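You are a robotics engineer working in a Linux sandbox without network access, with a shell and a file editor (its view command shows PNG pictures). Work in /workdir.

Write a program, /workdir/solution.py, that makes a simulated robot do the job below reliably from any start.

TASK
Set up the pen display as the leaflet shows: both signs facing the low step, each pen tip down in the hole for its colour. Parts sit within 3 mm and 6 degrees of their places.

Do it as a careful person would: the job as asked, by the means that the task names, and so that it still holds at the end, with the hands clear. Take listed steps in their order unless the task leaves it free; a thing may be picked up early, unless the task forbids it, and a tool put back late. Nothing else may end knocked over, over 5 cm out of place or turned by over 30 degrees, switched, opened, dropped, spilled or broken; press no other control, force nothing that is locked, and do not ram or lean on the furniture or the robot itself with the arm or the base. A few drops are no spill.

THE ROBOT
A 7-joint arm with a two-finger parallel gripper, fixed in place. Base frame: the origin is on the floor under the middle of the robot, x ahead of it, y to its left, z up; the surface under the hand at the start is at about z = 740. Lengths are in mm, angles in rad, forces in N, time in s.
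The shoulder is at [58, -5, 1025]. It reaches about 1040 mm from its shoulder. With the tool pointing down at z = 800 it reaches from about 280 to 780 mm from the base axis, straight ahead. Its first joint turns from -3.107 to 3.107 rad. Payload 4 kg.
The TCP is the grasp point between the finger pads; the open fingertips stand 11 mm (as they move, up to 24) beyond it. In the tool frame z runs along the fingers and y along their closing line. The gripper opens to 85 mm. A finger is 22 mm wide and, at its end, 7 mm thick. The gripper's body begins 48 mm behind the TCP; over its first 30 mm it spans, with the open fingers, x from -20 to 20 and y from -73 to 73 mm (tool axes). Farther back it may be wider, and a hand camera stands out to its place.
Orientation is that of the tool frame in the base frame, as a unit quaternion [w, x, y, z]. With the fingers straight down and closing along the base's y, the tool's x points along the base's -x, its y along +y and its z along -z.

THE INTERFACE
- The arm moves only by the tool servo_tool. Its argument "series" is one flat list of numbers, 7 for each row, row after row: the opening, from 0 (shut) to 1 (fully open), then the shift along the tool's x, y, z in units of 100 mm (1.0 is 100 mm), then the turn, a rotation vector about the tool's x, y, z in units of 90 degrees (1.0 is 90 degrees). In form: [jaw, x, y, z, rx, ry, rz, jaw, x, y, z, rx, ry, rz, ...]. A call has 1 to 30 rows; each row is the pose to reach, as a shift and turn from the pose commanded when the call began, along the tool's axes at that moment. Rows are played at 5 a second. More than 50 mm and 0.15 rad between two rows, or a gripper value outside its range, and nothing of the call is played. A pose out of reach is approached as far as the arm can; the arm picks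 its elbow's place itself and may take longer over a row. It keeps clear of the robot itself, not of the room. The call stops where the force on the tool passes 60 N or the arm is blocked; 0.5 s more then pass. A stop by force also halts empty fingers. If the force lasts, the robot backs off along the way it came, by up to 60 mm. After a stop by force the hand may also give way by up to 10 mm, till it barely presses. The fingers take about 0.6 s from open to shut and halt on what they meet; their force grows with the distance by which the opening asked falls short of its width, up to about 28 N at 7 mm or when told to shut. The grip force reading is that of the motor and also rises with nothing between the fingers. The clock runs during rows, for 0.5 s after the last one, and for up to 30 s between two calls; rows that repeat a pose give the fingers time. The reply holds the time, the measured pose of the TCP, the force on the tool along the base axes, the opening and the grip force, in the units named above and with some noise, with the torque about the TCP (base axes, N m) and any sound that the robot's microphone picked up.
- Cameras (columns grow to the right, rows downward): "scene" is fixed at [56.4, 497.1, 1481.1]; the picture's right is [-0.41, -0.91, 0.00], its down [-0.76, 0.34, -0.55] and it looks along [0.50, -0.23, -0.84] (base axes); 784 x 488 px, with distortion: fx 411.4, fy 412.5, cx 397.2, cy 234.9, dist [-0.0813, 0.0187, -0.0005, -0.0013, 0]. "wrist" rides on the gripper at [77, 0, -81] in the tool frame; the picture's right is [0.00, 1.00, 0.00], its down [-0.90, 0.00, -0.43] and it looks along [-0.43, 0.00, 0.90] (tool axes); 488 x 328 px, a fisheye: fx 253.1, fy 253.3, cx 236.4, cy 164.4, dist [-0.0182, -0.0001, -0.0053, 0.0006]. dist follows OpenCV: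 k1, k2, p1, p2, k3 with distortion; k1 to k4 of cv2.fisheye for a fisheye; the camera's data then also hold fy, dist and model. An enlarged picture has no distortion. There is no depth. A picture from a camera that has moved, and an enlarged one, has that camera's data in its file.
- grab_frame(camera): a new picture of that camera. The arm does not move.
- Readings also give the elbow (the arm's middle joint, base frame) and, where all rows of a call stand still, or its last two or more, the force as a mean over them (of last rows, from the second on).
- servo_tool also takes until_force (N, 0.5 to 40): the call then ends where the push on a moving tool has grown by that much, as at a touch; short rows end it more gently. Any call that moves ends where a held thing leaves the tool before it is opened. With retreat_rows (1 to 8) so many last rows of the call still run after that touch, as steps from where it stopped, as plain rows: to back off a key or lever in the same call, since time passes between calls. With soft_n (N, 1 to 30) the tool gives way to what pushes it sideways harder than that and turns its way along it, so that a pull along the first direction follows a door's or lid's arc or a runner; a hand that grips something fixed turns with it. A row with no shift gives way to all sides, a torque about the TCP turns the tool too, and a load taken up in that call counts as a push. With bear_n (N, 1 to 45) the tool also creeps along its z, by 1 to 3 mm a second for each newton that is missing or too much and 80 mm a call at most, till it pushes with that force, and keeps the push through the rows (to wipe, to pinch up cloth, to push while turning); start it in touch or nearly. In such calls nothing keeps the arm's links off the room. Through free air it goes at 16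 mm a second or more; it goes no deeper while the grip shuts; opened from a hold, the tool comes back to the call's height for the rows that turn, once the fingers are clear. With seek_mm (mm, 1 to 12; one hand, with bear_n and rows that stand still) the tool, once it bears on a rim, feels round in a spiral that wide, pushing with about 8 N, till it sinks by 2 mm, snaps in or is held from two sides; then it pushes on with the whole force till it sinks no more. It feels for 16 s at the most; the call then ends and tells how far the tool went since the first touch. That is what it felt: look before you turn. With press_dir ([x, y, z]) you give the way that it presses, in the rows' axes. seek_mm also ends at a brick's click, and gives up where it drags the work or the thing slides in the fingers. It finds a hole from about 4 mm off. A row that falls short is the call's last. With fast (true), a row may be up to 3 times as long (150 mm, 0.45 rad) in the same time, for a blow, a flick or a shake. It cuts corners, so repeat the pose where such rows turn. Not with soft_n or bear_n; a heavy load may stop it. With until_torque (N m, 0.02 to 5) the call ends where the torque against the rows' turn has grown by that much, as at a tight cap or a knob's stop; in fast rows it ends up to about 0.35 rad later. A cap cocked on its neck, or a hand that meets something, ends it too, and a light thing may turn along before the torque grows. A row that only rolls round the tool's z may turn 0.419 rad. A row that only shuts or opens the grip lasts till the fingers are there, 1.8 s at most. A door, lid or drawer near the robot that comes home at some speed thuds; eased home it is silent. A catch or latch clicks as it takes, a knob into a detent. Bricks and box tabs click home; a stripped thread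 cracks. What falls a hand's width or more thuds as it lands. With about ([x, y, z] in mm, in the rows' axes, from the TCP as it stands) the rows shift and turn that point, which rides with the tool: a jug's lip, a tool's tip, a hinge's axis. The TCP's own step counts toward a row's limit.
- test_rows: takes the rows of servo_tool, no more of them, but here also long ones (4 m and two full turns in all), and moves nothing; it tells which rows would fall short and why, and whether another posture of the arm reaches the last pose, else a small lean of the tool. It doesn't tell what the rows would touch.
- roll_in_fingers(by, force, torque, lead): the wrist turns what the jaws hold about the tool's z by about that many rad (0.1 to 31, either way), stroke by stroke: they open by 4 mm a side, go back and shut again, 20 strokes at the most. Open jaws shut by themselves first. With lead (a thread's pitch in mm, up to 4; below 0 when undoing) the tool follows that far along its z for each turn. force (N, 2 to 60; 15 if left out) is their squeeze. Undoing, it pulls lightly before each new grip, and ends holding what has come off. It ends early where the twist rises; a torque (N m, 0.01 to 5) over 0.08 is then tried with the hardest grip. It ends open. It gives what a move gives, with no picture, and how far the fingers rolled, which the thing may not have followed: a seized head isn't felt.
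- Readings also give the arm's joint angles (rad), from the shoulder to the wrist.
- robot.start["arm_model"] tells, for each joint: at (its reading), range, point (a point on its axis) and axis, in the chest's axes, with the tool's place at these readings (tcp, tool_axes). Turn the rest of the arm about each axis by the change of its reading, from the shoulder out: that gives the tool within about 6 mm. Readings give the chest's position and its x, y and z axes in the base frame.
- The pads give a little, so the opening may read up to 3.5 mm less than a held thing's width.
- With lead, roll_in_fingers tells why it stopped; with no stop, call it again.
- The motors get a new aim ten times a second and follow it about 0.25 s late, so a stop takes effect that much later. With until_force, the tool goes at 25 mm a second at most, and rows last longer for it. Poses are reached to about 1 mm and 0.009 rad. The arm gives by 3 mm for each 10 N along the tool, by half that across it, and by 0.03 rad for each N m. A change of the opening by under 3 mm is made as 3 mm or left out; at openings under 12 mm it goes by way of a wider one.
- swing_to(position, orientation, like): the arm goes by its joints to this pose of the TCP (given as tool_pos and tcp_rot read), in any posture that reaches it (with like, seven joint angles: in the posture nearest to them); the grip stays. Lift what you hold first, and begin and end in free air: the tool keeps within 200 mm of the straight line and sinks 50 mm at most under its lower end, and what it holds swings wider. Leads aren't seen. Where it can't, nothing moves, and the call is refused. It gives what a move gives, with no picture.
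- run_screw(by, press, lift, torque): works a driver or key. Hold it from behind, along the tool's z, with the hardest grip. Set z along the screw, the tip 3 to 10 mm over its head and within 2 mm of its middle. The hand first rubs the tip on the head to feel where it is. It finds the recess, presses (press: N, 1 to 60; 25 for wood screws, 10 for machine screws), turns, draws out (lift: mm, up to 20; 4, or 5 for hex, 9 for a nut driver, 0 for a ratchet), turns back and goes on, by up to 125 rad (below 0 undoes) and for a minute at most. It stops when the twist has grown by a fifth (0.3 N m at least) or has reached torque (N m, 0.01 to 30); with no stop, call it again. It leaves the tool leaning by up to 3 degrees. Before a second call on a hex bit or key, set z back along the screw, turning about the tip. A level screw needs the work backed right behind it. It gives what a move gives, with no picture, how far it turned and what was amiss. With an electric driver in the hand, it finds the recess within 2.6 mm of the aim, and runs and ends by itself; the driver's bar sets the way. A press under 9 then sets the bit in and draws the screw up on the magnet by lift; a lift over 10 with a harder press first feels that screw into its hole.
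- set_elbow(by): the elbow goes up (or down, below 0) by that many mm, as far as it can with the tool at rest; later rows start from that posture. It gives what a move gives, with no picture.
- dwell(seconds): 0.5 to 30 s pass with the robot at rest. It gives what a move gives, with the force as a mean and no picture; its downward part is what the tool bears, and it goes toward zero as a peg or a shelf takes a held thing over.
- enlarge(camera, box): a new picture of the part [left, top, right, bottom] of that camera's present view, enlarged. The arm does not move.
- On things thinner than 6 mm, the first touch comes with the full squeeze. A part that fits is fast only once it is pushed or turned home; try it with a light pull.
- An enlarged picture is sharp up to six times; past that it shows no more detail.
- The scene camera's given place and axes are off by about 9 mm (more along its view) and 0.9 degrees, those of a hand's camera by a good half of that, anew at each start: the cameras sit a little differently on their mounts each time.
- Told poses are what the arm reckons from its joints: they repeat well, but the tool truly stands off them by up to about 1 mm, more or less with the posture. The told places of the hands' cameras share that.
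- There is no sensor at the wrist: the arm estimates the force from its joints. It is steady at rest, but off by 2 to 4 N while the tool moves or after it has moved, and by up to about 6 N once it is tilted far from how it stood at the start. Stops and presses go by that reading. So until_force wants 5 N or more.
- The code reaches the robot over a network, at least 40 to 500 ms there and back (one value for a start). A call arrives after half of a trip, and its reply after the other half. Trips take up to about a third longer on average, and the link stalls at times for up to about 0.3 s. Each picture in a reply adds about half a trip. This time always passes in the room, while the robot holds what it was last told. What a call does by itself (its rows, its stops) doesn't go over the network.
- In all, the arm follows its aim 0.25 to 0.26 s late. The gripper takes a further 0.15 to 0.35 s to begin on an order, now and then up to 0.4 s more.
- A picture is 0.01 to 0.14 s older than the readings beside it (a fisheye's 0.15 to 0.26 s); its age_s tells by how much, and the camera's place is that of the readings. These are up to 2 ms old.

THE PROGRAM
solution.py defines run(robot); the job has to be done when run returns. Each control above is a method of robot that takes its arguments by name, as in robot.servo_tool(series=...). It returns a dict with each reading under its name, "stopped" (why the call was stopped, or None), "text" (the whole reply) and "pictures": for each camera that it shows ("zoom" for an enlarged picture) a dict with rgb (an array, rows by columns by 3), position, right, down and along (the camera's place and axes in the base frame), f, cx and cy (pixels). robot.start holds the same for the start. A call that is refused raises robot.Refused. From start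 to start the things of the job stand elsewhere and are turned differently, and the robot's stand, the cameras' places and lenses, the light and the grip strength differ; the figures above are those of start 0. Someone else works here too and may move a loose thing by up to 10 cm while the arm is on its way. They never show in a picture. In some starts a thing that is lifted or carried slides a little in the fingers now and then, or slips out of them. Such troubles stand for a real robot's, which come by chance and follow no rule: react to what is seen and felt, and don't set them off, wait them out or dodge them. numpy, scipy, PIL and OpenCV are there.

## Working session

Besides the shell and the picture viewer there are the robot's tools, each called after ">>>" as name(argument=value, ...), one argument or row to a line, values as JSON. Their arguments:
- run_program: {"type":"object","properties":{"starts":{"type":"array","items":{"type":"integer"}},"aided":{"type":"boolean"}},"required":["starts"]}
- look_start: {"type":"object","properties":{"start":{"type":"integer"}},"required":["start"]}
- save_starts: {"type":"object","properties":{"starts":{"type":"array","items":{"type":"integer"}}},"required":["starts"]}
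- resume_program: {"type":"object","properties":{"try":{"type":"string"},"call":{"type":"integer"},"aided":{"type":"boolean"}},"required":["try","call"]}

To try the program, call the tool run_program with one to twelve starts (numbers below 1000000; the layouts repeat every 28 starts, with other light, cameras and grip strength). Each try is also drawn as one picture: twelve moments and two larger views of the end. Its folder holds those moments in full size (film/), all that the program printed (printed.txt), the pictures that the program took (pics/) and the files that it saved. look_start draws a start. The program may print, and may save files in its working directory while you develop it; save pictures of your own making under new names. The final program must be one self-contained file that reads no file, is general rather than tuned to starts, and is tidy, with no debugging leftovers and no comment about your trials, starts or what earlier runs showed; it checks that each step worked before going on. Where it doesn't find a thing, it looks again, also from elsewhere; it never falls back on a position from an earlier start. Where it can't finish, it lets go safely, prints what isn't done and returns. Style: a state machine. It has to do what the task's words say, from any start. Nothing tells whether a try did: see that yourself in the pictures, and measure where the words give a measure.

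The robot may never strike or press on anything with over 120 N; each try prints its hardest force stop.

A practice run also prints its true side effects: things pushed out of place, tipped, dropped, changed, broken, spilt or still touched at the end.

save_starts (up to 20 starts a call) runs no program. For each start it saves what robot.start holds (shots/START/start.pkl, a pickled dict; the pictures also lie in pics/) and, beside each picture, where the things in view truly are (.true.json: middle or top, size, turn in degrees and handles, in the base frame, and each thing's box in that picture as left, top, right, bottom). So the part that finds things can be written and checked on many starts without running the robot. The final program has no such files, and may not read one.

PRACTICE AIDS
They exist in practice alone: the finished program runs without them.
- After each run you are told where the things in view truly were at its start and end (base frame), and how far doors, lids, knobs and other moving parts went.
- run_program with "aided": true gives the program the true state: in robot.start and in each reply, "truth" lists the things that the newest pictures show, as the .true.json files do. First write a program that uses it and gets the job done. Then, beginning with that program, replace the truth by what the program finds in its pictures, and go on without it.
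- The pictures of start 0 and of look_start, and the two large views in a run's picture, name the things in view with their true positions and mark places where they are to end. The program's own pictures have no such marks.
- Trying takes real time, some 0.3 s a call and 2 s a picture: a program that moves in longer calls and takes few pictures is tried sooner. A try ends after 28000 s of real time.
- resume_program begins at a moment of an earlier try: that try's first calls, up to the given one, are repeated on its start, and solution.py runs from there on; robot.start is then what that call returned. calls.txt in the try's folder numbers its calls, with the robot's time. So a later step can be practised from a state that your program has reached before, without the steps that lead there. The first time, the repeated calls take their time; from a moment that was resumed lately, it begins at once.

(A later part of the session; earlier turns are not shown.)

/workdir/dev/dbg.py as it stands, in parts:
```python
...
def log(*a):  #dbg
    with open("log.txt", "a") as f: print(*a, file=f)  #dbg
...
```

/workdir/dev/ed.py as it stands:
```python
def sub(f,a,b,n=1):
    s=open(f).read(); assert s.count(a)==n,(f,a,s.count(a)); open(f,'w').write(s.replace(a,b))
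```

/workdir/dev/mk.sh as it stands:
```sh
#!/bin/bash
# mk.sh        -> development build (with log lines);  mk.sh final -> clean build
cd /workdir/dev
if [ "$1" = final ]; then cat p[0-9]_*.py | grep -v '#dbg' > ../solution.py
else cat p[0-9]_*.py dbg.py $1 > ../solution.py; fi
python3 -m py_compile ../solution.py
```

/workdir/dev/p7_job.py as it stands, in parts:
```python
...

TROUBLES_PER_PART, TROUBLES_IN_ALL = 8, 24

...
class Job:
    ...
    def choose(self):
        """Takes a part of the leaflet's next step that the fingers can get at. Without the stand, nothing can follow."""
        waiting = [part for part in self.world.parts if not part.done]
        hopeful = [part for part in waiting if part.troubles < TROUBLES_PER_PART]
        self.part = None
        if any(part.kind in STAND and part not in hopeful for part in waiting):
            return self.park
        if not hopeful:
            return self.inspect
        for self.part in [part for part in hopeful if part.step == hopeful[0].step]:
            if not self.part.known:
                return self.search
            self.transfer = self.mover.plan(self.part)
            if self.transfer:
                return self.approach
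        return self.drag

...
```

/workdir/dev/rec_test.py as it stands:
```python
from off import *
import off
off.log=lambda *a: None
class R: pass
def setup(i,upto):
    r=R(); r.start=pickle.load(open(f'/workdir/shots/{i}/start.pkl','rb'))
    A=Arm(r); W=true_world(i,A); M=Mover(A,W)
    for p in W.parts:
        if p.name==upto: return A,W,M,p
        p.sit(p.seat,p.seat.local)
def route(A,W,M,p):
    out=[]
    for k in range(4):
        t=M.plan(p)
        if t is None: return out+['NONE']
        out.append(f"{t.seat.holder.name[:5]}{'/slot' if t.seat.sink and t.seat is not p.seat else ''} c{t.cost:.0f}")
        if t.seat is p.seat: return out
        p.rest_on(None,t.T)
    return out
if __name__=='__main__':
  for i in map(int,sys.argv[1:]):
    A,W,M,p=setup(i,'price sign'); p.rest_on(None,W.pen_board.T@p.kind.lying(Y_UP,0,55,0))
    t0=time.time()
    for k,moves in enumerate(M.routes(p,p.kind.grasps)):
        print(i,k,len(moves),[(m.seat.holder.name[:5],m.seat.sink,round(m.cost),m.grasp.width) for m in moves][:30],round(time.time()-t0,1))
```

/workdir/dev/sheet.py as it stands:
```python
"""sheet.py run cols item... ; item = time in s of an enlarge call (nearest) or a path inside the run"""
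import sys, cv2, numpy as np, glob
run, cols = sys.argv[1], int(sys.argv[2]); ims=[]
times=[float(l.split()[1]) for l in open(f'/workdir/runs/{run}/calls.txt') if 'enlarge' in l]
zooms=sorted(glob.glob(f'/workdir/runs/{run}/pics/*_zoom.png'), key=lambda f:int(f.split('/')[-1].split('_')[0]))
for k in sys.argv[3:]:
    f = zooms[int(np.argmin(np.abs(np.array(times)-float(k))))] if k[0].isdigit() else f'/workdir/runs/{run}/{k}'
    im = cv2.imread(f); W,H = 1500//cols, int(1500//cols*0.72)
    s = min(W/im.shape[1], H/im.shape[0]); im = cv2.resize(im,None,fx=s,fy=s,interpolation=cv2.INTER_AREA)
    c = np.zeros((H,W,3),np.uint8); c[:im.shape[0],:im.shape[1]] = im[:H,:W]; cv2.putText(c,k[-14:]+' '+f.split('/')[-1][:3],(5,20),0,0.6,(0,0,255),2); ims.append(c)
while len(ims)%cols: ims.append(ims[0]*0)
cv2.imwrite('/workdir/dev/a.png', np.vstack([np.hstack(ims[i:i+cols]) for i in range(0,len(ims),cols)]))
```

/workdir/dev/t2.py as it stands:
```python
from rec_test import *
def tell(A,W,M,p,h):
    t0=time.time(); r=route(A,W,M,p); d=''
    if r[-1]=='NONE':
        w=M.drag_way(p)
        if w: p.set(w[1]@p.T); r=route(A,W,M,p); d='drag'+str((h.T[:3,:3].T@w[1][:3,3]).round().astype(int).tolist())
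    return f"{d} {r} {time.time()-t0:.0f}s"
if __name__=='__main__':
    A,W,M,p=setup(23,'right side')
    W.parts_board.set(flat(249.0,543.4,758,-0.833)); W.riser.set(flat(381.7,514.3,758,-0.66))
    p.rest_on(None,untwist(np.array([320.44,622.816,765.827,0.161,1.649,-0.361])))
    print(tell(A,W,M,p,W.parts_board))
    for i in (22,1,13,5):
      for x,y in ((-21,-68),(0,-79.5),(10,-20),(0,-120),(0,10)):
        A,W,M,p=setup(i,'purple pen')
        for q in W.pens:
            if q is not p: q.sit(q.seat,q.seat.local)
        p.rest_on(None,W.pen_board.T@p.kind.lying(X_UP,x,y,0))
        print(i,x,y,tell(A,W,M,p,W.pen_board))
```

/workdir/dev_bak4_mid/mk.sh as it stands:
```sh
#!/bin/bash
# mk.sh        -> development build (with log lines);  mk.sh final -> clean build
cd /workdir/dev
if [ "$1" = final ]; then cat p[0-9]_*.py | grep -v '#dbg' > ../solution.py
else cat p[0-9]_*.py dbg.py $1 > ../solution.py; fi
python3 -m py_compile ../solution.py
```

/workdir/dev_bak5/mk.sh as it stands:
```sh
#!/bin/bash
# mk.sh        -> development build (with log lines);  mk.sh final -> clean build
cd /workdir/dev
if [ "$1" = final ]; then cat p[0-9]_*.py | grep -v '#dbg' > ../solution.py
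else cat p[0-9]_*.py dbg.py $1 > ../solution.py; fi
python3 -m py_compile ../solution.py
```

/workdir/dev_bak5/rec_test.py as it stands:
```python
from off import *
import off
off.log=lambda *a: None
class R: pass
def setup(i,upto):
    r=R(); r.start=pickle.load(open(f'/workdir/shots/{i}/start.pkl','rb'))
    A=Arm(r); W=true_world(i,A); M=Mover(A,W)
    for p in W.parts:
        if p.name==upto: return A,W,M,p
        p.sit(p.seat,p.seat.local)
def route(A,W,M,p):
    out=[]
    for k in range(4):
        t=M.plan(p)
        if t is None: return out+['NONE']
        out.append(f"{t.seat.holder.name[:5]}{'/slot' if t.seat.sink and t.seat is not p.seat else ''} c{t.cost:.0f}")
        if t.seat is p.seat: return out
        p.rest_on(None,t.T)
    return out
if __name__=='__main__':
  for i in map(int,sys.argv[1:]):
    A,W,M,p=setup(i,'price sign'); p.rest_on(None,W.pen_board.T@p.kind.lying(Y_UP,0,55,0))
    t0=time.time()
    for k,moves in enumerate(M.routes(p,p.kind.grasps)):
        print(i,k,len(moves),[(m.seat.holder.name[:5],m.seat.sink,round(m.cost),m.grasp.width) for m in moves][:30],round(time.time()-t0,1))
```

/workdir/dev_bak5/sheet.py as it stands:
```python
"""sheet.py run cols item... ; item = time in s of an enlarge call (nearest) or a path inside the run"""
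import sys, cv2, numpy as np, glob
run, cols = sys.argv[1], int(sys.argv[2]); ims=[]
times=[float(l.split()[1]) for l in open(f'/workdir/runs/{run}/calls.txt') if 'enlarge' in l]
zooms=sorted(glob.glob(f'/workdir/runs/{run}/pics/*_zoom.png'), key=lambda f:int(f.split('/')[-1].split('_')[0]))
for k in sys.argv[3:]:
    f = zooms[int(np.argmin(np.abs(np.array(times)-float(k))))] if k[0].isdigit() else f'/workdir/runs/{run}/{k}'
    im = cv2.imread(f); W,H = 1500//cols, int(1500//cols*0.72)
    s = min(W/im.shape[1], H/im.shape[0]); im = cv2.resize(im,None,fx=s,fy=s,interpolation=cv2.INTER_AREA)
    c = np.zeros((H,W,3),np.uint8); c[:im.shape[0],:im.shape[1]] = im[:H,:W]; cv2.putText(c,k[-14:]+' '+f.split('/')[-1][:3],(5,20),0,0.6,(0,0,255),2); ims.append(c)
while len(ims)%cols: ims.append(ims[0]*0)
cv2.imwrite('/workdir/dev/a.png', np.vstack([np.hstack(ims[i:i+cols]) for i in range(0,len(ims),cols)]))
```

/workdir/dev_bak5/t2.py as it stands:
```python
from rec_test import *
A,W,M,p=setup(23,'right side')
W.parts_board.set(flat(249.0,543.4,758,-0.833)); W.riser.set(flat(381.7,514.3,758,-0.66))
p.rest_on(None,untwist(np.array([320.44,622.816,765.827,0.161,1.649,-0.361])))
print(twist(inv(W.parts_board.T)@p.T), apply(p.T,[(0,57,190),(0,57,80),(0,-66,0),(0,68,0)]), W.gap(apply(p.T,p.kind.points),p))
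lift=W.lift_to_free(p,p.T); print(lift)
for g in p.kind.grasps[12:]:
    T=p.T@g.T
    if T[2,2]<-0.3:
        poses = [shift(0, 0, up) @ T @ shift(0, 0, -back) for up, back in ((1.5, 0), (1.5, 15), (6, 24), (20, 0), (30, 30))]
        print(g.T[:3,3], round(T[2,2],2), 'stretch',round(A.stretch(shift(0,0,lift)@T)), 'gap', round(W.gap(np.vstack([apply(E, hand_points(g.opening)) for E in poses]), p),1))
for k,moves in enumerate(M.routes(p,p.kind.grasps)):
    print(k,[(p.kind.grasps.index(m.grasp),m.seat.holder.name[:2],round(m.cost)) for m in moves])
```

```bash
cd /workdir/dev && timeout 500 python3 -u t2.py
```

```text
drag[-22, -76, 12] ['base c32', 'base c18'] 4s
22 -21 -68 drag[-30, 0, 0] ['base c15'] 6s
22 0 -79.5 drag[-60, 0, 0] ['base c15'] 6s
22 10 -20 drag[60, 0, 0] ['parts c29', 'base c15'] 7s
22 0 -120 drag[-60, 0, 0] ['base c15'] 6s
22 0 10  ['parts c29', 'base c15'] 1s
1 -21 -68 drag[-30, 0, 0] ['parts c29', 'base c15'] 6s
1 0 -79.5 drag[-60, 0, 0] ['parts c29', 'base c15'] 6s
1 10 -20 drag[60, 0, 0] ['parts c43', 'parts c29', 'base c15'] 8s
1 0 -120 drag[-60, 0, 0] ['base c15'] 5s
1 0 10  ['parts c29', 'base c15'] 1s
13 -21 -68 drag[-30, 0, 0] ['parts c31', 'base c17'] 7s
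13 0 -79.5 drag[-60, 0, 0] ['parts c31', 'base c17'] 6s
13 10 -20 drag[60, 0, 0] ['parts c34', 'base c17'] 6s
13 0 -120 drag[-60, 0, 0] ['parts c31', 'base c17'] 7s
13 0 10  ['parts c31', 'base c17'] 1s
5 -21 -68 drag[-30, 0, 0] ['parts c29', 'base c15'] 8s
5 0 -79.5 drag[-60, 0, 0] ['parts c29', 'base c15'] 7s
5 10 -20 drag[60, 0, 0] ['parts c29', 'base c15'] 7s
5 0 -120 drag[-60, 0, 0] ['base c15'] 6s
5 0 10  ['parts c29', 'base c15'] 1s
```

```bash
cd /workdir/dev && python3 - <<'E'
from ed import sub
sub('p7_job.py','''        for self.part in [part for part in hopeful if part.step == hopeful[0].step]:
            if not self.part.known:
                return self.search
            self.transfer''','''        for self.part in hopeful:
            if not self.part.known:
                return self.search
        for self.part in [part for part in hopeful if part.step == hopeful[0].step]:
            self.transfer''')
sub('p7_job.py',"TROUBLES_PER_PART, TROUBLES_IN_ALL = 8, 24","TROUBLES_PER_PART, TROUBLES_IN_ALL = 12, 24")
E
echo faults > mode.txt; cat > faults.txt <<'E'
{101: {"green pen": (0,.3), "purple pen": (0,.45), "gold pen": (0,.25)},
 102: {"left side": (0,.3), "right side": (0,.4), "until": 1},
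 103: {"price sign": (0,.3), "header sign": (0,.35), "until": 5},
 104: {"riser": (0,.4), "low rail": (0,.35), "high rail": (0,.5), "until": 4},
 105: {"blue pen": (0,.6), "red pen": (0,.35), "pink pen": (0,.8)},
}
E
./mk.sh; cat > lg.sh <<'E'
#!/bin/bash
# lg.sh run_dir from_pattern [n]
sed -n "/$2/,\$p" /workdir/runs/$1/log.txt | grep -v -E "^  (way|holder|print|elbow|loose|seen)" | sed 's/  */ /g' | cut -c1-${4:-170} | head -${3:-60}
E
chmod +x lg.sh
```

```text
(no output)
```

>>> run_program(
  starts=[22,23,45,101,102,103,104,105],
  aided=true,
)

```text
start 22: the program ran to its end; ended at 806 s after 364 calls; force stops 0; side effects: none; picture: runs/026_start22/film.png
truly, at the start (base frame, mm): resin base middle [476.0, 323.0, 752.0], turned -31.0 degrees; stepped side middle [191.0, 563.0, 846.0], turned -41.0 degrees; stepped side middle [248.0, 513.0, 846.0], turned -41.0 degrees; riser block middle [303.0, 470.0, 777.0], turned 49.0 degrees; pen rail middle [140.0, 390.0, 770.0], turned -41.0 degrees; pen rail middle [177.0, 433.0, 770.0], turned -41.0 degrees; header sign middle [704.0, 157.0, 775.0], turned -47.0 degrees; price sign middle [657.0, 113.0, 766.0], turned -47.0 degrees; green click pen middle [595.0, -26.0, 830.0], turned -47.0 degrees; blue click pen middle [597.0, 59.0, 830.0], turned -47.0 degrees; purple click pen middle [514.0, 59.0, 830.0], turned -47.0 degrees; red click pen middle [639.0, 13.0, 830.0], turned -47.0 degrees; gold click pen middle [556.0, 103.0, 830.0], turned -47.0 degrees; pink click pen middle [553.0, 18.0, 830.0], turned -47.0 degrees; pen and sign board middle [628.0, 86.0, 769.0], turned -47.0 degrees
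truly, at the end (base frame, mm): resin base middle [476.0, 323.0, 752.0], turned -31.0 degrees; stepped side middle [540.0, 285.0, 852.0], turned -31.0 degrees; stepped side middle [412.0, 363.0, 852.0], turned -31.0 degrees; riser block middle [489.0, 344.0, 777.0], turned -31.0 degrees; pen rail middle [464.0, 305.0, 816.0], turned 148.0 degrees; pen rail middle [489.0, 344.0, 848.0], turned 149.0 degrees; header sign middle [506.0, 372.0, 953.0], turned -31.0 degrees; price sign middle [448.0, 278.0, 784.0], turned -31.0 degrees; green click pen middle [454.0, 367.0, 862.0], turned -121.0 degrees; blue click pen middle [489.0, 346.0, 862.0], turned 149.0 degrees; purple click pen middle [524.0, 325.0, 862.0], turned 149.0 degrees; red click pen middle [430.0, 325.0, 830.0], turned 149.0 degrees; gold click pen middle [464.0, 304.0, 830.0], turned 149.0 degrees; pink click pen middle [500.0, 285.0, 830.0], turned 149.0 degrees; pen display leaflet middle [612.0, 543.0, 873.0], turned -38.0 degrees
take pink pen: the fingers are empty
inspect price sign: it has left its place
The pen display is set up.
VERDICT ok t 805

start 23: the program ran to its end; ended at 762 s after 371 calls; force stops 0; side effects: none; picture: runs/026_start23/film.png
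truly, at the start (base frame, mm): resin base middle [432.0, 329.0, 752.0], turned -132.0 degrees; stepped side middle [238.0, 635.0, 846.0], turned -47.0 degrees; stepped side middle [289.0, 580.0, 846.0], turned -47.0 degrees; riser block middle [382.0, 514.0, 777.0], turned 143.0 degrees; pen rail middle [168.0, 469.0, 770.0], turned -47.0 degrees; pen rail middle [210.0, 507.0, 770.0], turned -47.0 degrees; header sign middle [740.0, 261.0, 775.0], turned -49.0 degrees; price sign middle [691.0, 218.0, 766.0], turned -49.0 degrees; green click pen middle [624.0, 81.0, 830.0], turned -49.0 degrees; blue click pen middle [630.0, 166.0, 830.0], turned -49.0 degrees; purple click pen middle [546.0, 169.0, 830.0], turned -49.0 degrees; red click pen middle [671.0, 118.0, 830.0], turned -49.0 degrees; gold click pen middle [590.0, 211.0, 830.0], turned -49.0 degrees; pink click pen middle [585.0, 126.0, 830.0], turned -49.0 degrees; pen and sign board middle [661.0, 192.0, 769.0], turned -49.0 degrees
truly, at the end (base frame, mm): resin base middle [432.0, 329.0, 752.0], turned -132.0 degrees; stepped side middle [382.0, 274.0, 852.0], turned -132.0 degrees; stepped side middle [483.0, 385.0, 852.0], turned -132.0 degrees; riser block middle [450.0, 314.0, 777.0], turned 48.0 degrees; pen rail middle [416.0, 344.0, 816.0], turned -132.0 degrees; pen rail middle [450.0, 314.0, 848.0], turned -132.0 degrees; header sign middle [474.0, 291.0, 953.0], turned -132.0 degrees; price sign middle [677.0, 199.0, 760.0], turned -41.0 degrees; green click pen middle [479.0, 343.0, 862.0], turned 48.0 degrees; blue click pen middle [450.0, 312.0, 862.0], turned 48.0 degrees; purple click pen middle [425.0, 284.0, 862.0], turned 47.0 degrees; red click pen middle [443.0, 373.0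, 830.0], turned 48.0 degrees; gold click pen middle [417.0, 344.0, 830.0], turned 47.0 degrees; pink click pen middle [391.0, 315.0, 830.0], turned 48.0 degrees; pen and sign board middle [661.0, 192.0, 769.0], turned -49.0 degrees
carry price sign: the fingers are empty
take price sign: the fingers are empty
drag price sign: the fingers cannot get at it
drag price sign: the fingers cannot get at it
drag price sign: the fingers cannot get at it
Not done: price sign
VERDICT ['price sign 330.8mm 90deg'] t 762

start 45: the program ran to its end; ended at 733 s after 317 calls; force stops 0; side effects: none; picture: runs/026_start45/film.png
truly, at the start (base frame, mm): resin base middle [406.0, 406.0, 752.0], turned 142.0 degrees; stepped side middle [157.0, 691.0, 846.0], turned -70.0 degrees; stepped side middle [182.0, 620.0, 846.0], turned -70.0 degrees; riser block middle [194.0, 546.0, 777.0], turned -163.0 degrees; pen rail middle [27.0, 565.0, 770.0], turned -70.0 degrees; pen rail middle [81.0, 584.0, 770.0], turned -70.0 degrees; header sign middle [636.0, 240.0, 775.0], turned -45.0 degrees; price sign middle [590.0, 194.0, 766.0], turned -45.0 degrees; green click pen middle [533.0, 54.0, 830.0], turned -45.0 degrees; blue click pen middle [533.0, 138.0, 830.0], turned -45.0 degrees; purple click pen middle [449.0, 136.0, 830.0], turned -45.0 degrees; red click pen middle [576.0, 94.0, 830.0], turned -45.0 degrees; gold click pen middle [490.0, 181.0, 830.0], turned -45.0 degrees; pink click pen middle [490.0, 96.0, 830.0], turned -45.0 degrees; pen and sign board middle [562.0, 166.0, 769.0], turned -45.0 degrees
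truly, at the end (base frame, mm): resin base middle [406.0, 406.0, 752.0], turned 142.0 degrees; stepped side middle [346.0, 452.0, 852.0], turned 142.0 degrees; stepped side middle [464.0, 359.0, 852.0], turned 142.0 degrees; riser block middle [391.0, 387.0, 777.0], turned 142.0 degrees; pen rail middle [419.0, 423.0, 816.0], turned 142.0 degrees; pen rail middle [391.0, 387.0, 848.0], turned 142.0 degrees; header sign middle [370.0, 362.0, 953.0], turned 142.0 degrees; price sign middle [438.0, 449.0, 784.0], turned 142.0 degrees; green click pen middle [422.0, 361.0, 862.0], turned -38.0 degrees; blue click pen middle [389.0, 387.0, 862.0], turned -37.0 degrees; purple click pen middle [359.0, 410.0, 862.0], turned -38.0 degrees; red click pen middle [450.0, 398.0, 830.0], turned -38.0 degrees; gold click pen middle [419.0, 422.0, 830.0], turned -38.0 degrees; pink click pen middle [387.0, 446.0, 830.0], turned -38.0 degrees; pen display leaflet middle [548.0, 632.0, 873.0], turned -39.0 degrees; pen and sign board middle [562.0, 166.0, 769.0], turned -45.0 degrees
The pen display is set up.
VERDICT ok t 732

start 101: the program ran to its end; ended at 1596 s after 749 calls; force stops 0; side effects: pd gold on the floor; picture: runs/026_start101/film.png
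truly, at the start (base frame, mm): resin base middle [406.0, 406.0, 752.0], turned 142.0 degrees; stepped side middle [157.0, 691.0, 846.0], turned -70.0 degrees; stepped side middle [182.0, 620.0, 846.0], turned -70.0 degrees; riser block middle [194.0, 546.0, 777.0], turned -163.0 degrees; pen rail middle [27.0, 565.0, 770.0], turned -70.0 degrees; pen rail middle [81.0, 584.0, 770.0], turned -70.0 degrees; header sign middle [636.0, 240.0, 775.0], turned -45.0 degrees; price sign middle [590.0, 194.0, 766.0], turned -45.0 degrees; green click pen middle [533.0, 54.0, 830.0], turned -45.0 degrees; blue click pen middle [533.0, 138.0, 830.0], turned -45.0 degrees; purple click pen middle [449.0, 136.0, 830.0], turned -45.0 degrees; red click pen middle [576.0, 94.0, 830.0], turned -45.0 degrees; gold click pen middle [490.0, 181.0, 830.0], turned -45.0 degrees; pink click pen middle [490.0, 96.0, 830.0], turned -45.0 degrees; stand parts board middle [129.0, 601.0, 753.0], turned -70.0 degrees
truly, at the end (base frame, mm): resin base middle [406.0, 406.0, 752.0], turned 142.0 degrees; stepped side middle [346.0, 452.0, 852.0], turned 142.0 degrees; stepped side middle [464.0, 360.0, 852.0], turned 142.0 degrees; riser block middle [391.0, 387.0, 777.0], turned 142.0 degrees; pen rail middle [419.0, 424.0, 816.0], turned 142.0 degrees; pen rail middle [391.0, 388.0, 848.0], turned 142.0 degrees; header sign middle [370.0, 362.0, 953.0], turned -38.0 degrees; price sign middle [439.0, 449.0, 784.0], turned 142.0 degrees; green click pen middle [567.0, 135.0, 815.0], turned 90.0 degrees; blue click pen middle [555.0, 153.0, 830.0], turned -37.0 degrees; purple click pen middle [736.0, 114.0, 755.0], turned -97.0 degrees; red click pen middle [452.0, 399.0, 830.0],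 turned -38.0 degrees; pink click pen middle [623.0, 254.0, 764.0], turned 42.0 degrees; stand parts board middle [129.0, 601.0, 753.0], turned -70.0 degrees
carry header sign: the fingers are empty
approach green pen: the pen board is not where it was
slip green pen: injected slip
search green pen: it is nowhere to be seen
approach green pen: the hand did not get there
take green pen: the fingers are empty
take green pen: the fingers are empty
approach purple pen: it is not where it was
slip purple pen: injected slip
search purple pen: it is nowhere to be seen
search purple pen: it is nowhere to be seen
take purple pen: the fingers are empty
take gold pen: the fingers are empty
approach pink pen: it is not where it was
carry pink pen: the hand did not get there
carry pink pen: the hand did not get there
carry pink pen: the hand did not get there
carry pink pen: the hand did not get there
carry pink pen: the hand did not get there
carry pink pen: the hand did not get there
carry pink pen: the hand did not get there
carry pink pen: the hand did not get there
carry pink pen: the hand did not get there
carry pink pen: the hand did not get there
drag gold pen: the fingers cannot get at it
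Not done: green pen, blue pen, purple pen, gold pen, pink pen
VERDICT ['green pen 273.5mm 39deg', 'blue pen 287.6mm 6deg', 'purple pen 491.7mm 80deg', 'gold ?', 'pink pen 311.7mm 90deg'] t 1596

start 102: the program ran to its end; ended at 327 s after 144 calls; force stops 0; side effects: none; picture: runs/026_start102/film.png
truly, at the start (base frame, mm): resin base middle [295.0, 482.0, 752.0], turned -147.0 degrees; stepped side middle [82.0, 725.0, 846.0], turned -45.0 degrees; stepped side middle [135.0, 672.0, 846.0], turned -45.0 degrees; riser block middle [187.0, 626.0, 777.0], turned 45.0 degrees; pen rail middle [19.0, 556.0, 770.0], turned -45.0 degrees; pen rail middle [59.0, 597.0, 770.0], turned -45.0 degrees; header sign middle [593.0, 329.0, 775.0], turned -53.0 degrees; price sign middle [541.0, 290.0, 766.0], turned -53.0 degrees; green click pen middle [464.0, 159.0, 830.0], turned -53.0 degrees; blue click pen middle [476.0, 243.0, 830.0], turned -53.0 degrees; purple click pen middle [393.0, 252.0, 830.0], turned -53.0 degrees; red click pen middle [513.0, 193.0, 830.0], turned -53.0 degrees; gold click pen middle [440.0, 291.0, 830.0], turned -53.0 degrees; pink click pen middle [428.0, 207.0, 830.0], turned -53.0 degrees; pen and sign board middle [509.0, 266.0, 769.0], turned -53.0 degrees
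truly, at the end (base frame, mm): resin base middle [295.0, 482.0, 752.0], turned -147.0 degrees; stepped side middle [232.0, 441.0, 852.0], turned -147.0 degrees; stepped side middle [358.0, 522.0, 852.0], turned -147.0 degrees; riser block middle [187.0, 626.0, 777.0], turned 45.0 degrees; pen rail middle [19.0, 556.0, 770.0], turned -45.0 degrees; pen rail middle [59.0, 597.0, 770.0], turned -45.0 degrees; header sign middle [593.0, 329.0, 775.0], turned -53.0 degrees; price sign middle [541.0, 290.0, 766.0], turned -53.0 degrees; green click pen middle [464.0, 159.0, 830.0], turned -53.0 degrees; blue click pen middle [476.0, 243.0, 830.0], turned -53.0 degrees; purple click pen middle [393.0, 252.0, 830.0], turned -53.0 degrees; red click pen middle [513.0, 193.0, 830.0], turned -53.0 degrees; gold click pen middle [440.0, 291.0, 830.0], turned -53.0 degrees; pink click pen middle [428.0, 207.0, 830.0], turned -53.0 degrees; stand parts board middle [95.0, 633.0, 753.0], turned -45.0 degrees
slip left side: injected slip
slip right side: injected slip
Not done: riser, low rail, high rail, price sign, header sign, green pen, blue pen, purple pen, red pen, gold pen, pink pen
VERDICT ok t 327

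start 103: the program ran to its end; ended at 539 s after 244 calls; force stops 0; side effects: none; picture: runs/026_start103/film.png
truly, at the start (base frame, mm): resin base middle [370.0, 368.0, 752.0], turned -53.0 degrees; stepped side middle [147.0, 635.0, 846.0], turned -43.0 degrees; stepped side middle [202.0, 583.0, 846.0], turned -43.0 degrees; riser block middle [255.0, 538.0, 777.0], turned 47.0 degrees; pen rail middle [89.0, 464.0, 770.0], turned -43.0 degrees; pen rail middle [128.0, 505.0, 770.0], turned -43.0 degrees; header sign middle [660.0, 238.0, 775.0], turned -51.0 degrees; price sign middle [609.0, 197.0, 766.0], turned -51.0 degrees; green click pen middle [537.0, 64.0, 830.0], turned -51.0 degrees; blue click pen middle [546.0, 148.0, 830.0], turned -51.0 degrees; purple click pen middle [462.0, 155.0, 830.0], turned -51.0 degrees; red click pen middle [584.0, 99.0, 830.0], turned -51.0 degrees; gold click pen middle [508.0, 195.0, 830.0], turned -51.0 degrees; pink click pen middle [499.0, 110.0, 830.0], turned -51.0 degrees; stand parts board middle [163.0, 542.0, 753.0], turned -43.0 degrees
truly, at the end (base frame, mm): resin base middle [370.0, 368.0, 752.0], turned -53.0 degrees; stepped side middle [416.0, 309.0, 852.0], turned -53.0 degrees; stepped side middle [326.0, 429.0, 852.0], turned -53.0 degrees; riser block middle [388.0, 383.0, 777.0], turned 127.0 degrees; pen rail middle [352.0, 356.0, 816.0], turned -53.0 degrees; pen rail middle [389.0, 384.0, 848.0], turned -53.0 degrees; header sign middle [416.0, 403.0, 953.0], turned -53.0 degrees; price sign middle [327.0, 336.0, 784.0], turned -53.0 degrees; green click pen middle [537.0, 64.0, 830.0], turned -51.0 degrees; blue click pen middle [545.0, 148.0,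 830.0], turned -51.0 degrees; purple click pen middle [461.0, 157.0, 830.0], turned -51.0 degrees; red click pen middle [584.0, 99.0, 830.0], turned -51.0 degrees; gold click pen middle [508.0, 195.0, 830.0], turned -51.0 degrees; pink click pen middle [499.0, 111.0, 830.0], turned -51.0 degrees; pen display leaflet middle [628.0, 535.0, 873.0], turned -48.0 degrees
slip price sign: injected slip
slip header sign: injected slip
Not done: green pen, blue pen, purple pen, red pen, gold pen, pink pen
VERDICT ok t 539

start 104: the program ran to its end; ended at 476 s after 220 calls; force stops 0; side effects: pd rail was dropped, not set down; pd riser was dropped, not set down; pd rail was dropped, not set down; picture: runs/026_start104/film.png
truly, at the start (base frame, mm): resin base middle [425.0, 399.0, 752.0], turned -139.0 degrees; stepped side middle [210.0, 689.0, 846.0], turned -27.0 degrees; stepped side middle [277.0, 655.0, 846.0], turned -27.0 degrees; riser block middle [341.0, 627.0, 777.0], turned 63.0 degrees; pen rail middle [203.0, 509.0, 770.0], turned -27.0 degrees; pen rail middle [229.0, 560.0, 770.0], turned -27.0 degrees; header sign middle [679.0, 324.0, 775.0], turned -41.0 degrees; price sign middle [636.0, 275.0, 766.0], turned -41.0 degrees; green click pen middle [588.0, 130.0, 830.0], turned -41.0 degrees; blue click pen middle [582.0, 215.0, 830.0], turned -41.0 degrees; purple click pen middle [499.0, 207.0, 830.0], turned -41.0 degrees; red click pen middle [629.0, 173.0, 830.0], turned -41.0 degrees; gold click pen middle [537.0, 255.0, 830.0], turned -41.0 degrees; pink click pen middle [543.0, 170.0, 830.0], turned -41.0 degrees; pen and sign board middle [610.0, 245.0, 769.0], turned -41.0 degrees
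truly, at the end (base frame, mm): resin base middle [425.0, 399.0, 752.0], turned -139.0 degrees; stepped side middle [369.0, 349.0, 852.0], turned -139.0 degrees; stepped side middle [482.0, 447.0, 852.0], turned -139.0 degrees; riser block middle [441.0, 380.0, 777.0], turned 41.0 degrees; pen rail middle [410.0, 415.0, 816.0], turned -139.0 degrees; pen rail middle [441.0, 381.0, 848.0], turned -139.0 degrees; header sign middle [679.0, 324.0, 775.0], turned -41.0 degrees; price sign middle [636.0, 275.0, 766.0], turned -41.0 degrees; green click pen middle [588.0, 130.0, 830.0], turned -41.0 degrees; blue click pen middle [582.0, 215.0, 830.0], turned -41.0 degrees; purple click pen middle [499.0, 207.0, 830.0], turned -41.0 degrees; red click pen middle [629.0, 173.0, 830.0], turned -41.0 degrees; gold click pen middle [537.0, 255.0, 830.0], turned -41.0 degrees; pink click pen middle [543.0, 170.0, 830.0], turned -41.0 degrees; pen and sign board middle [610.0, 245.0, 769.0], turned -41.0 degrees; stand parts board middle [252.0, 605.0, 753.0], turned -27.0 degrees
slip riser: injected slip
slip low rail: injected slip
slip high rail: injected slip
Not done: price sign, header sign, green pen, blue pen, purple pen, red pen, gold pen, pink pen
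VERDICT ok t 475

start 105: the program ran to its end; ended at 1366 s after 700 calls; force stops 0; side effects: pd blue on the floor; picture: runs/026_start105/film.png
truly, at the start (base frame, mm): resin base middle [483.0, 320.0, 752.0], turned 33.0 degrees; stepped side middle [218.0, 581.0, 846.0], turned -48.0 degrees; stepped side middle [269.0, 526.0, 846.0], turned -48.0 degrees; riser block middle [367.0, 466.0, 777.0], turned 171.0 degrees; pen rail middle [147.0, 415.0, 770.0], turned -48.0 degrees; pen rail middle [190.0, 454.0, 770.0], turned -48.0 degrees; header sign middle [708.0, 169.0, 775.0], turned -50.0 degrees; price sign middle [658.0, 127.0, 766.0], turned -50.0 degrees; green click pen middle [589.0, -8.0, 830.0], turned -50.0 degrees; blue click pen middle [596.0, 76.0, 830.0], turned -50.0 degrees; purple click pen middle [512.0, 81.0, 830.0], turned -50.0 degrees; red click pen middle [636.0, 28.0, 830.0], turned -50.0 degrees; gold click pen middle [557.0, 122.0, 830.0], turned -50.0 degrees; pink click pen middle [550.0, 38.0, 830.0], turned -50.0 degrees; stand parts board middle [227.0, 488.0, 753.0], turned -48.0 degrees
truly, at the end (base frame, mm): resin base middle [483.0, 320.0, 752.0], turned 33.0 degrees; stepped side middle [546.0, 362.0, 852.0], turned 33.0 degrees; stepped side middle [419.0, 281.0, 852.0], turned 33.0 degrees; riser block middle [470.0, 341.0, 777.0], turned -147.0 degrees; pen rail middle [495.0, 303.0, 816.0], turned -147.0 degrees; pen rail middle [470.0, 341.0, 848.0], turned -147.0 degrees; header sign middle [453.0, 369.0, 953.0], turned 33.0 degrees; price sign middle [512.0, 276.0, 784.0], turned 33.0 degrees; green click pen middle [436.0, 318.0, 862.0], turned -147.0 degrees; purple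 click pen middle [503.0, 364.0, 862.0], turned -147.0 degrees; red click pen middle [462.0, 283.0, 830.0], turned -147.0 degrees; gold click pen middle [493.0, 303.0, 830.0], turned -148.0 degrees; pink click pen middle [527.0, 325.0, 830.0], turned 3.0 degrees; pen display leaflet middle [719.0, 444.0, 873.0], turned -46.0 degrees; pen and sign board middle [627.0, 101.0, 769.0], turned -50.0 degrees
slip blue pen: injected slip
carry blue pen: the fingers are empty
search blue pen: it is nowhere to be seen
search blue pen: it is nowhere to be seen
slip red pen: injected slip
slip pink pen: injected slip
take pink pen: the fingers are empty
inspect pink pen: it has left its place
search pink pen: it is nowhere to be seen
search pink pen: it is nowhere to be seen
Not done: blue pen, pink pen
VERDICT ['blue ?', 'red pen 3.2mm 2deg', 'pink pen 2.6mm 176deg'] t 1365
```

```bash
cd /workdir/dev && ./lg.sh 026_start23 "take price" 44; echo; ./lg.sh 026_start22 "take pink" 40
```

```text
[280] take price sign
 grip 4.1 [-0.6 -0.3 -1.8] [-0.321 -0.257 -0.114 -0. 0.002 0.008]
[288] carry price sign
TROUBLE the fingers are empty 291.5 0.0 stopped in row 13: the held thing left the tool; the commanded pose is now the measured one
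[292] recover price sign
[295] survey price sign
[307] choose price sign
[307] search price sign
 guesses [([699.2, 225.4, 763.5, -0.6, -1.8, 1.8], 0.98, 298), ([699.2, 225.4, 763.4, 1.5, -0.5, -0.6], 0.98, 296), ([678.3, 201.1, 764.1, -1.5, 0.6, -0.5], 0.88, 256), (
 examine [698.341 224.163 760.166 1.391 -0.517 -0.577] 0.82 464 True
[331] choose price sign
[331] approach price sign
 plan parts board [-17.297 62. 2. 1.209 1.209 1.209] grasp [ 0. 21.158 16. 1.571 -0. -0. ] 38.3
 part [-0.319 -1.24 -0.249 0.009 -0.001 -0.001] 0.95 265
[335] take price sign
TROUBLE the fingers are empty 346.1 0.0 None
[346] recover price sign
[354] survey price sign
[366] locate price sign
 examine [687.948 211.197 760.11 1.499 -0.553 -0.553] 0.97 396 True
[378] choose price sign
[378] approach header sign
 plan base [ 0. 57. 164. 0. 0. 0.] grasp [-4. 0. 42.6 0. 2.942 0. ] 4.2
 part [ 0.145 -0.237 -0.036 0.004 -0. -0.001] 0.98 129
[386] take header sign
 grip 4.1 [-2. -1. -0.3] [-0.622 0.002 -0.309 -0.001 -0. -0. ]
[393] carry header sign
 part [ 0.8 0.028 -0. -0. -0. -0.001] 0.85 57
[404] insert header sign
 down [-0.362 0.507 0.461 0.002 -0.001 0.004] [1.872 0.614 1.5 ]
 part [ 0.037 -0.036 -0. -0. 0. -0.001] 0.96 64
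[410] release header sign
[414] check header sign
 part [-0.543 -0.14 0.095 -0.001 0.001 0.002] 0.93 458
 settle [-0.543 -0.14 0.095 -0.001 0.001 0.002]
[429] choose header sign
[429] drag price sign
TROUBLE the fingers cannot get at it 428.6 18.1 None
[429] recover price sign
[437] survey price sign
[448] locate price sign
 examine [687.949 211.426 759.717 1.499 -0.553 -0.553] 0.82 401 True
[462] choose price sign
[462] drag price sign

[657] take pink pen
 grip 11.2 [ 1. -1.3 0.2] [-0.092 0.462 -0.318 -0.005 -0.004 0.001]
TROUBLE the fingers are empty 666.1 0.0 stopped in row 7: the held thing left the tool; the commanded pose is now the measured one
[666] recover pink pen
[670] survey pink pen
[686] choose pink pen
[686] search pink pen
 guesses [([553.4, 12.8, 763.3, -0.0, -0.0, -0.8], 0.7, 76), ([547.0, 0.7, 805.8, -0.2, -0.0, -0.8], 0.64, 92), ([557.2, 32.8, 863.0, 1.5, -2.1, 0.5], 0.53, 77)]
 examine [553.93 17.442 765.112 0.039 -0.012 -0.815] 0.85 189 True
 settle [-0.548 0.334 7.445 0.039 0.005 0.001]
[701] choose pink pen
[701] approach pink pen
 plan base [ 40. -22. -6.5 0. 0. 3.142] grasp [ 0. 0. 134. 2.221 2.221 0. ] 0.4
 part [-1.59 -1.376 -0.947 -0.019 0.013 -0. ] 0.94 104
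[710] take pink pen
 grip 11.2 [-0.9 0.5 1.1] [-0.312 0.479 -0.108 -0.006 0.001 -0.003]
[719] carry pink pen
[732] insert pink pen
 felt 8.158832202798635 [ 0.5 -1.4 1.1] stopped in row 18: the force o
 down [-0.311 -0.468 8.159 -0.001 0. -0.001] [ 1.152 -0.94 1.1 ]
[739] release pink pen
[743] check pink pen
 part [-0.69 -0.471 0.223 0.04 -0.002 0. ] 0.95 78
 settle [ 0. -0. 0. 0. 0. -0.]
[743] choose pink pen
[743] inspect 
 inspect price sign [-0.268 2.514 -0.978 0.08 0. 0.001] 0.91 349
TROUBLE it has left its place 757.1 19.2 None
[757] recover price sign
[762] survey price sign
[775] locate price sign
 examine [447.435 277.725 767.333 -0.002 -0.004 -0.543] 0.91 454 True
 settle [-0.381 0.09 -0.71 -0. -0.004 0. ]
[786] choose price sign
[786] inspect 
 inspect price sign [-0.291 0.233 -0.827 0.005 -0.001 0.002] 0.88 334
 inspect header sign [ 0.422 0. -0.173 0.002 0. 0. ] 0.91 438
 inspect green pen [ 1.47 3.218 5.127 0.031 -0.026 0. ] 0.86 148
 inspect blue pen [ 4.044 1.734 5.98 0.031 -0.02 0. ] 0.88 152
 inspect purple pen [-2.47 0.454 3.712 0.024 0.014 -0. ] 0.8 136
```

```bash
cd /workdir/dev && ls ../runs/026_start23/film; ./lg.sh 026_start101 "take header" 150 150 | grep -v -E "survey|recover|choose|guesses"
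```

```text
00_0s.png
01_25s.png
02_83s.png
03_108s.png
04_151s.png
05_192s.png
06_265s.png
07_330s.png
08_461s.png
09_577s.png
10_750s.png
11_762s.png
[366] take header sign
 grip 4.0 [ 0.3 0.3 -1.2] [ 0.08 0.141 -0.597 -0.003 0.003 -0. ]
[374] carry header sign
TROUBLE the fingers are empty 375.9 0.0 stopped in row 6: the held thing left the tool; the commanded pose is now the measured one
[394] search header sign
 examine [627.626 231.819 749.408 0.083 0.198 2.346] 0.88 340 True
 settle [ 0.714 12.174 -0.117 0.169 -0.001 -0.001]
[418] approach header sign
 plan base [ 0. 57. 164. 0. 0. 0.] grasp [-4. 0. 41. 0. 3.142 0. ] 3.4
 part [-0.176 0.085 -0.028 -0.001 -0. -0. ] 0.91 96
[425] take header sign
 grip 4.0 [-0.7 4.5 0.6] [-0.066 -1.274 -0.605 0.011 -0.001 0.001]
[432] carry header sign
 part [-0. -0.212 0. 0. 0. -0.002] 0.92 48
[445] insert header sign
 down [-0.299 -0.323 -0.354 -0.001 -0.001 0.006] [3.173 0.336 2.4 ]
 part [-0. 0.219 0. -0. 0. -0.001] 1.0 52
[451] release header sign
[456] check header sign
 part [ 0.572 -0.087 -0.184 0.003 0. 0.003] 0.97 473
 settle [ 0.572 -0.087 -0.184 0.003 0. 0.003]
[470] approach green pen
 plan base [-40. 24. 25.5 0. 0. 3.142] grasp [ 0. 0. 134. 2.221 2.221 0. ] 0.0
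TROUBLE the pen board is not where it was 482.2 28.1 None
 spot pen board [583.697 186.283 757.393 0. 0. -0.641] 0.95 484
[507] locate green pen
 examine [521.735 42.596 748.143 -0.375 0.349 -0.761] 0.29 83 True
[521] search green pen
 examine [575.716 86.753 796.361 0.148 0.121 -0.64 ] 0.68 196 True
 examine [576.192 66.717 893.371 -3.028 0.44 0.034] 0.81 121 False
 examine [574.934 45.171 761.849 -0.217 -0.01 -0.636] 0.75 176 True
 examine [541.103 36.624 773.032 -0.393 0.202 -0.777] 0.49 141 True
 examine [569.568 65.932 760.172 -0.087 0.073 -0.64 ] 0.77 165 True
 settle [ 0.661 -4.901 2.779 -0.103 0.041 0.001]
[594] approach green pen
 plan base [-40. 24. 25.5 -0. -0. -1.571] grasp [ 0. 0. 134. 3.142 0. 0. ] 0.0
 part [-1.142 2.964 0.741 0.034 0.014 0. ] 0.88 95
[602] take green pen
 grip 11.2 [-1.1 1.7 0.4] [-0.273 -0.682 0.387 0.004 0.003 -0.003]
[611] carry green pen
TROUBLE injected slip 616.8 15.1 None
[635] search green pen
 examine [574.856 57.463 765.888 -0.834 -0.359 -0.598] 0.86 166 False
 examine [616.004 212.226 854.297 1.157 -1.843 0.708] 0.35 102 True
TROUBLE it is nowhere to be seen 680.5 21.1 None
[700] search green pen
 examine [574.191 66.61 762.956 -0.67 -0.278 -0.632] 0.89 201 True
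[718] approach green pen
 plan pen board [ 60. -100. 0. 0. 0. 0.] grasp [ 18.452 0. 136.554 2.977 0. -1.003] 14.3
 travel miss 38.56267204694241 0.09894783927453588 None [ 0.353 0.995 0.192 0.527 -0.049 2.046 -1.089]
 travel miss 37.35075676714904 0.08484102796937669 None [ 0.342 1.002 0.134 0.522 -0.007 2.054 -1.1 ]
TROUBLE the hand did not get there 725.7 24.4 None
[743] locate green pen
 examine [572.656 76.505 770.767 -0.769 -0.332 -0.617] 0.9 221 False
[759] search green pen
 examine [570.309 96.868 780.716 -0.465 -0.152 -0.663] 0.83 240 True
[770] approach green pen
 plan base [-40. 24. 25.5 -0. -0. -1.571] grasp [ 0. 0. 134. 3.142 0. 0. ] 0.0
 part [ 1.066 2.582 -0.129 0.005 -0.001 -0. ] 0.77 87
[776] take green pen
TROUBLE the fingers are empty 781.7 0.0 None
[801] locate green pen
 examine [570.417 96.769 779.771 -0.464 -0.154 -0.663] 0.85 246 True
[816] approach green pen
 plan base [-40. 24. 25.5 -0. -0. -1.571] grasp [ 0. 0. 134. 3.142 0. 0. ] 0.0
 part [ 0.721 0.702 -0.785 -0.022 0.05 -0. ] 0.73 90
 part [ 0.228 2.085 -2.542 -0.046 0.048 0. ] 0.91 111
[826] take green pen
TROUBLE the fingers are empty 832.5 0.0 None
[852] approach purple pen
 plan base [40. 24. 25.5 0. 0. 3.142] grasp [ 0. 0. 134. 2.221 2.221 0. ] 0.0
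 part [-1.067 3.525 -1.569 0.017 0.005 0. ] 0.08 8
 part [ 3.106 -7.629 2.432 -0.259 0.008 -0. ] 0.18 19
TROUBLE it is not where it was 863.2 28.1 None
[882] locate purple pen
 examine [477.049 135.177 755.649 -0.201 -0.049 -0.638] 0.2 40 True
[895] search purple pen
 examine [580.54 307.874 764.201 0.038 -1.52 0.032] 0.88 255 True
[917] approach purple pen
 plan parts board [ 0. 128.5 5.5 1.209 -1.209 1.209] grasp [19.282 0. 30. 2.221 0. -2.221] 28.5
 part [-0.385 -0.112 0.794 -0.002 -0.033 0. ] 0.97 141
[923] take purple pen
 grip 11.5 [-0.7 1.8 -0.6] [ 0.091 0.364 -0.026 0.002 -0.001 -0.001]
[931] carry purple pen
TROUBLE injected slip 937.9 15.6 None
[956] search purple pen
 examine [680.393 121.648 883.216 -3.006 0.569 -0.325] 0.62 179 True
 examine [915.906 -4.014 849.559 0.049 -2.236 0.069] 0.45 130 True
TROUBLE it is nowhere to be seen 1013.9 21.6 None
[1032] search purple pen
 examine [623.602 159.083 797.356 2.373 -0.463 1.637] 0.59 172 True
TROUBLE it is nowhere to be seen 1071.3 27.6 None
```

```bash
cd /workdir/dev && ls ../runs/026_start101/film; sed -n '/take header/,/take green/p' ../runs/026_start101/log.txt | grep -E "print|holder pen|loose|spot|^\[" | head -40 | tr '\n' ';' | sed 's/  */ /g'; python3 sheet.py 026_start101 3 389 410 418 425 482 497 521 602 film/05*
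```

```text
00_0s.png
01_68s.png
02_108s.png
03_176s.png
04_258s.png
05_412s.png
06_572s.png
07_833s.png
08_977s.png
09_1213s.png
10_1424s.png
11_1596s.png
[366] take header sign;[374] carry header sign;[376] recover header sign;[380] survey header sign; holder pen board [-0.179 -0.085 -0.268 0. -0. -0.001] 0.95 508;[394] choose header sign;[394] search header sign; loose [0.876]; print -0.01 0.009635953; print 0.17 0.012017649;[418] choose header sign;[418] approach header sign;[425] take header sign;[432] carry header sign;[445] insert header sign;[451] release header sign;[456] check header sign;[470] choose header sign;[470] approach green pen; holder pen board [-0.034 -0.081 0.488 -0. 0. 0.003] 0.12 47;[482] recover green pen;[486] survey green pen; holder pen board [-2.797 1.076 0.422 0. 0. -0.001] 0.16 78; spot pen board [583.697 186.283 757.393 0. 0. -0.641] 0.95 484;[507] locate green pen; loose [0.295];[521] search green pen; loose [0.676]; loose [0.809, 0.776]; loose [0.746]; loose [0.486]; loose [0.771];[594] choose green pen;[594] approach green pen;[602] take green pen;[ WARN:0@0.114] global loadsave.cpp:275 findDecoder imread_('/workdir/runs/026_start101/film/05*'): can't open/read file: check file path/integrity
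Traceback (most recent call last):
  File "/workdir/dev/sheet.py", line 9, in <module>
    s = min(W/im.shape[1], H/im.shape[0]); im = cv2.resize(im,None,fx=s,fy=s,interpolation=cv2.INTER_AREA)
              ^^^^^^^^
AttributeError: 'NoneType' object has no attribute 'shape'
```

```bash
cd /workdir/dev && python3 sheet.py 026_start101 3 389 410 418 482 521 602 film/05_412s.png film/06_572s.png film/07_833s.png
```

```text
(no output)
```

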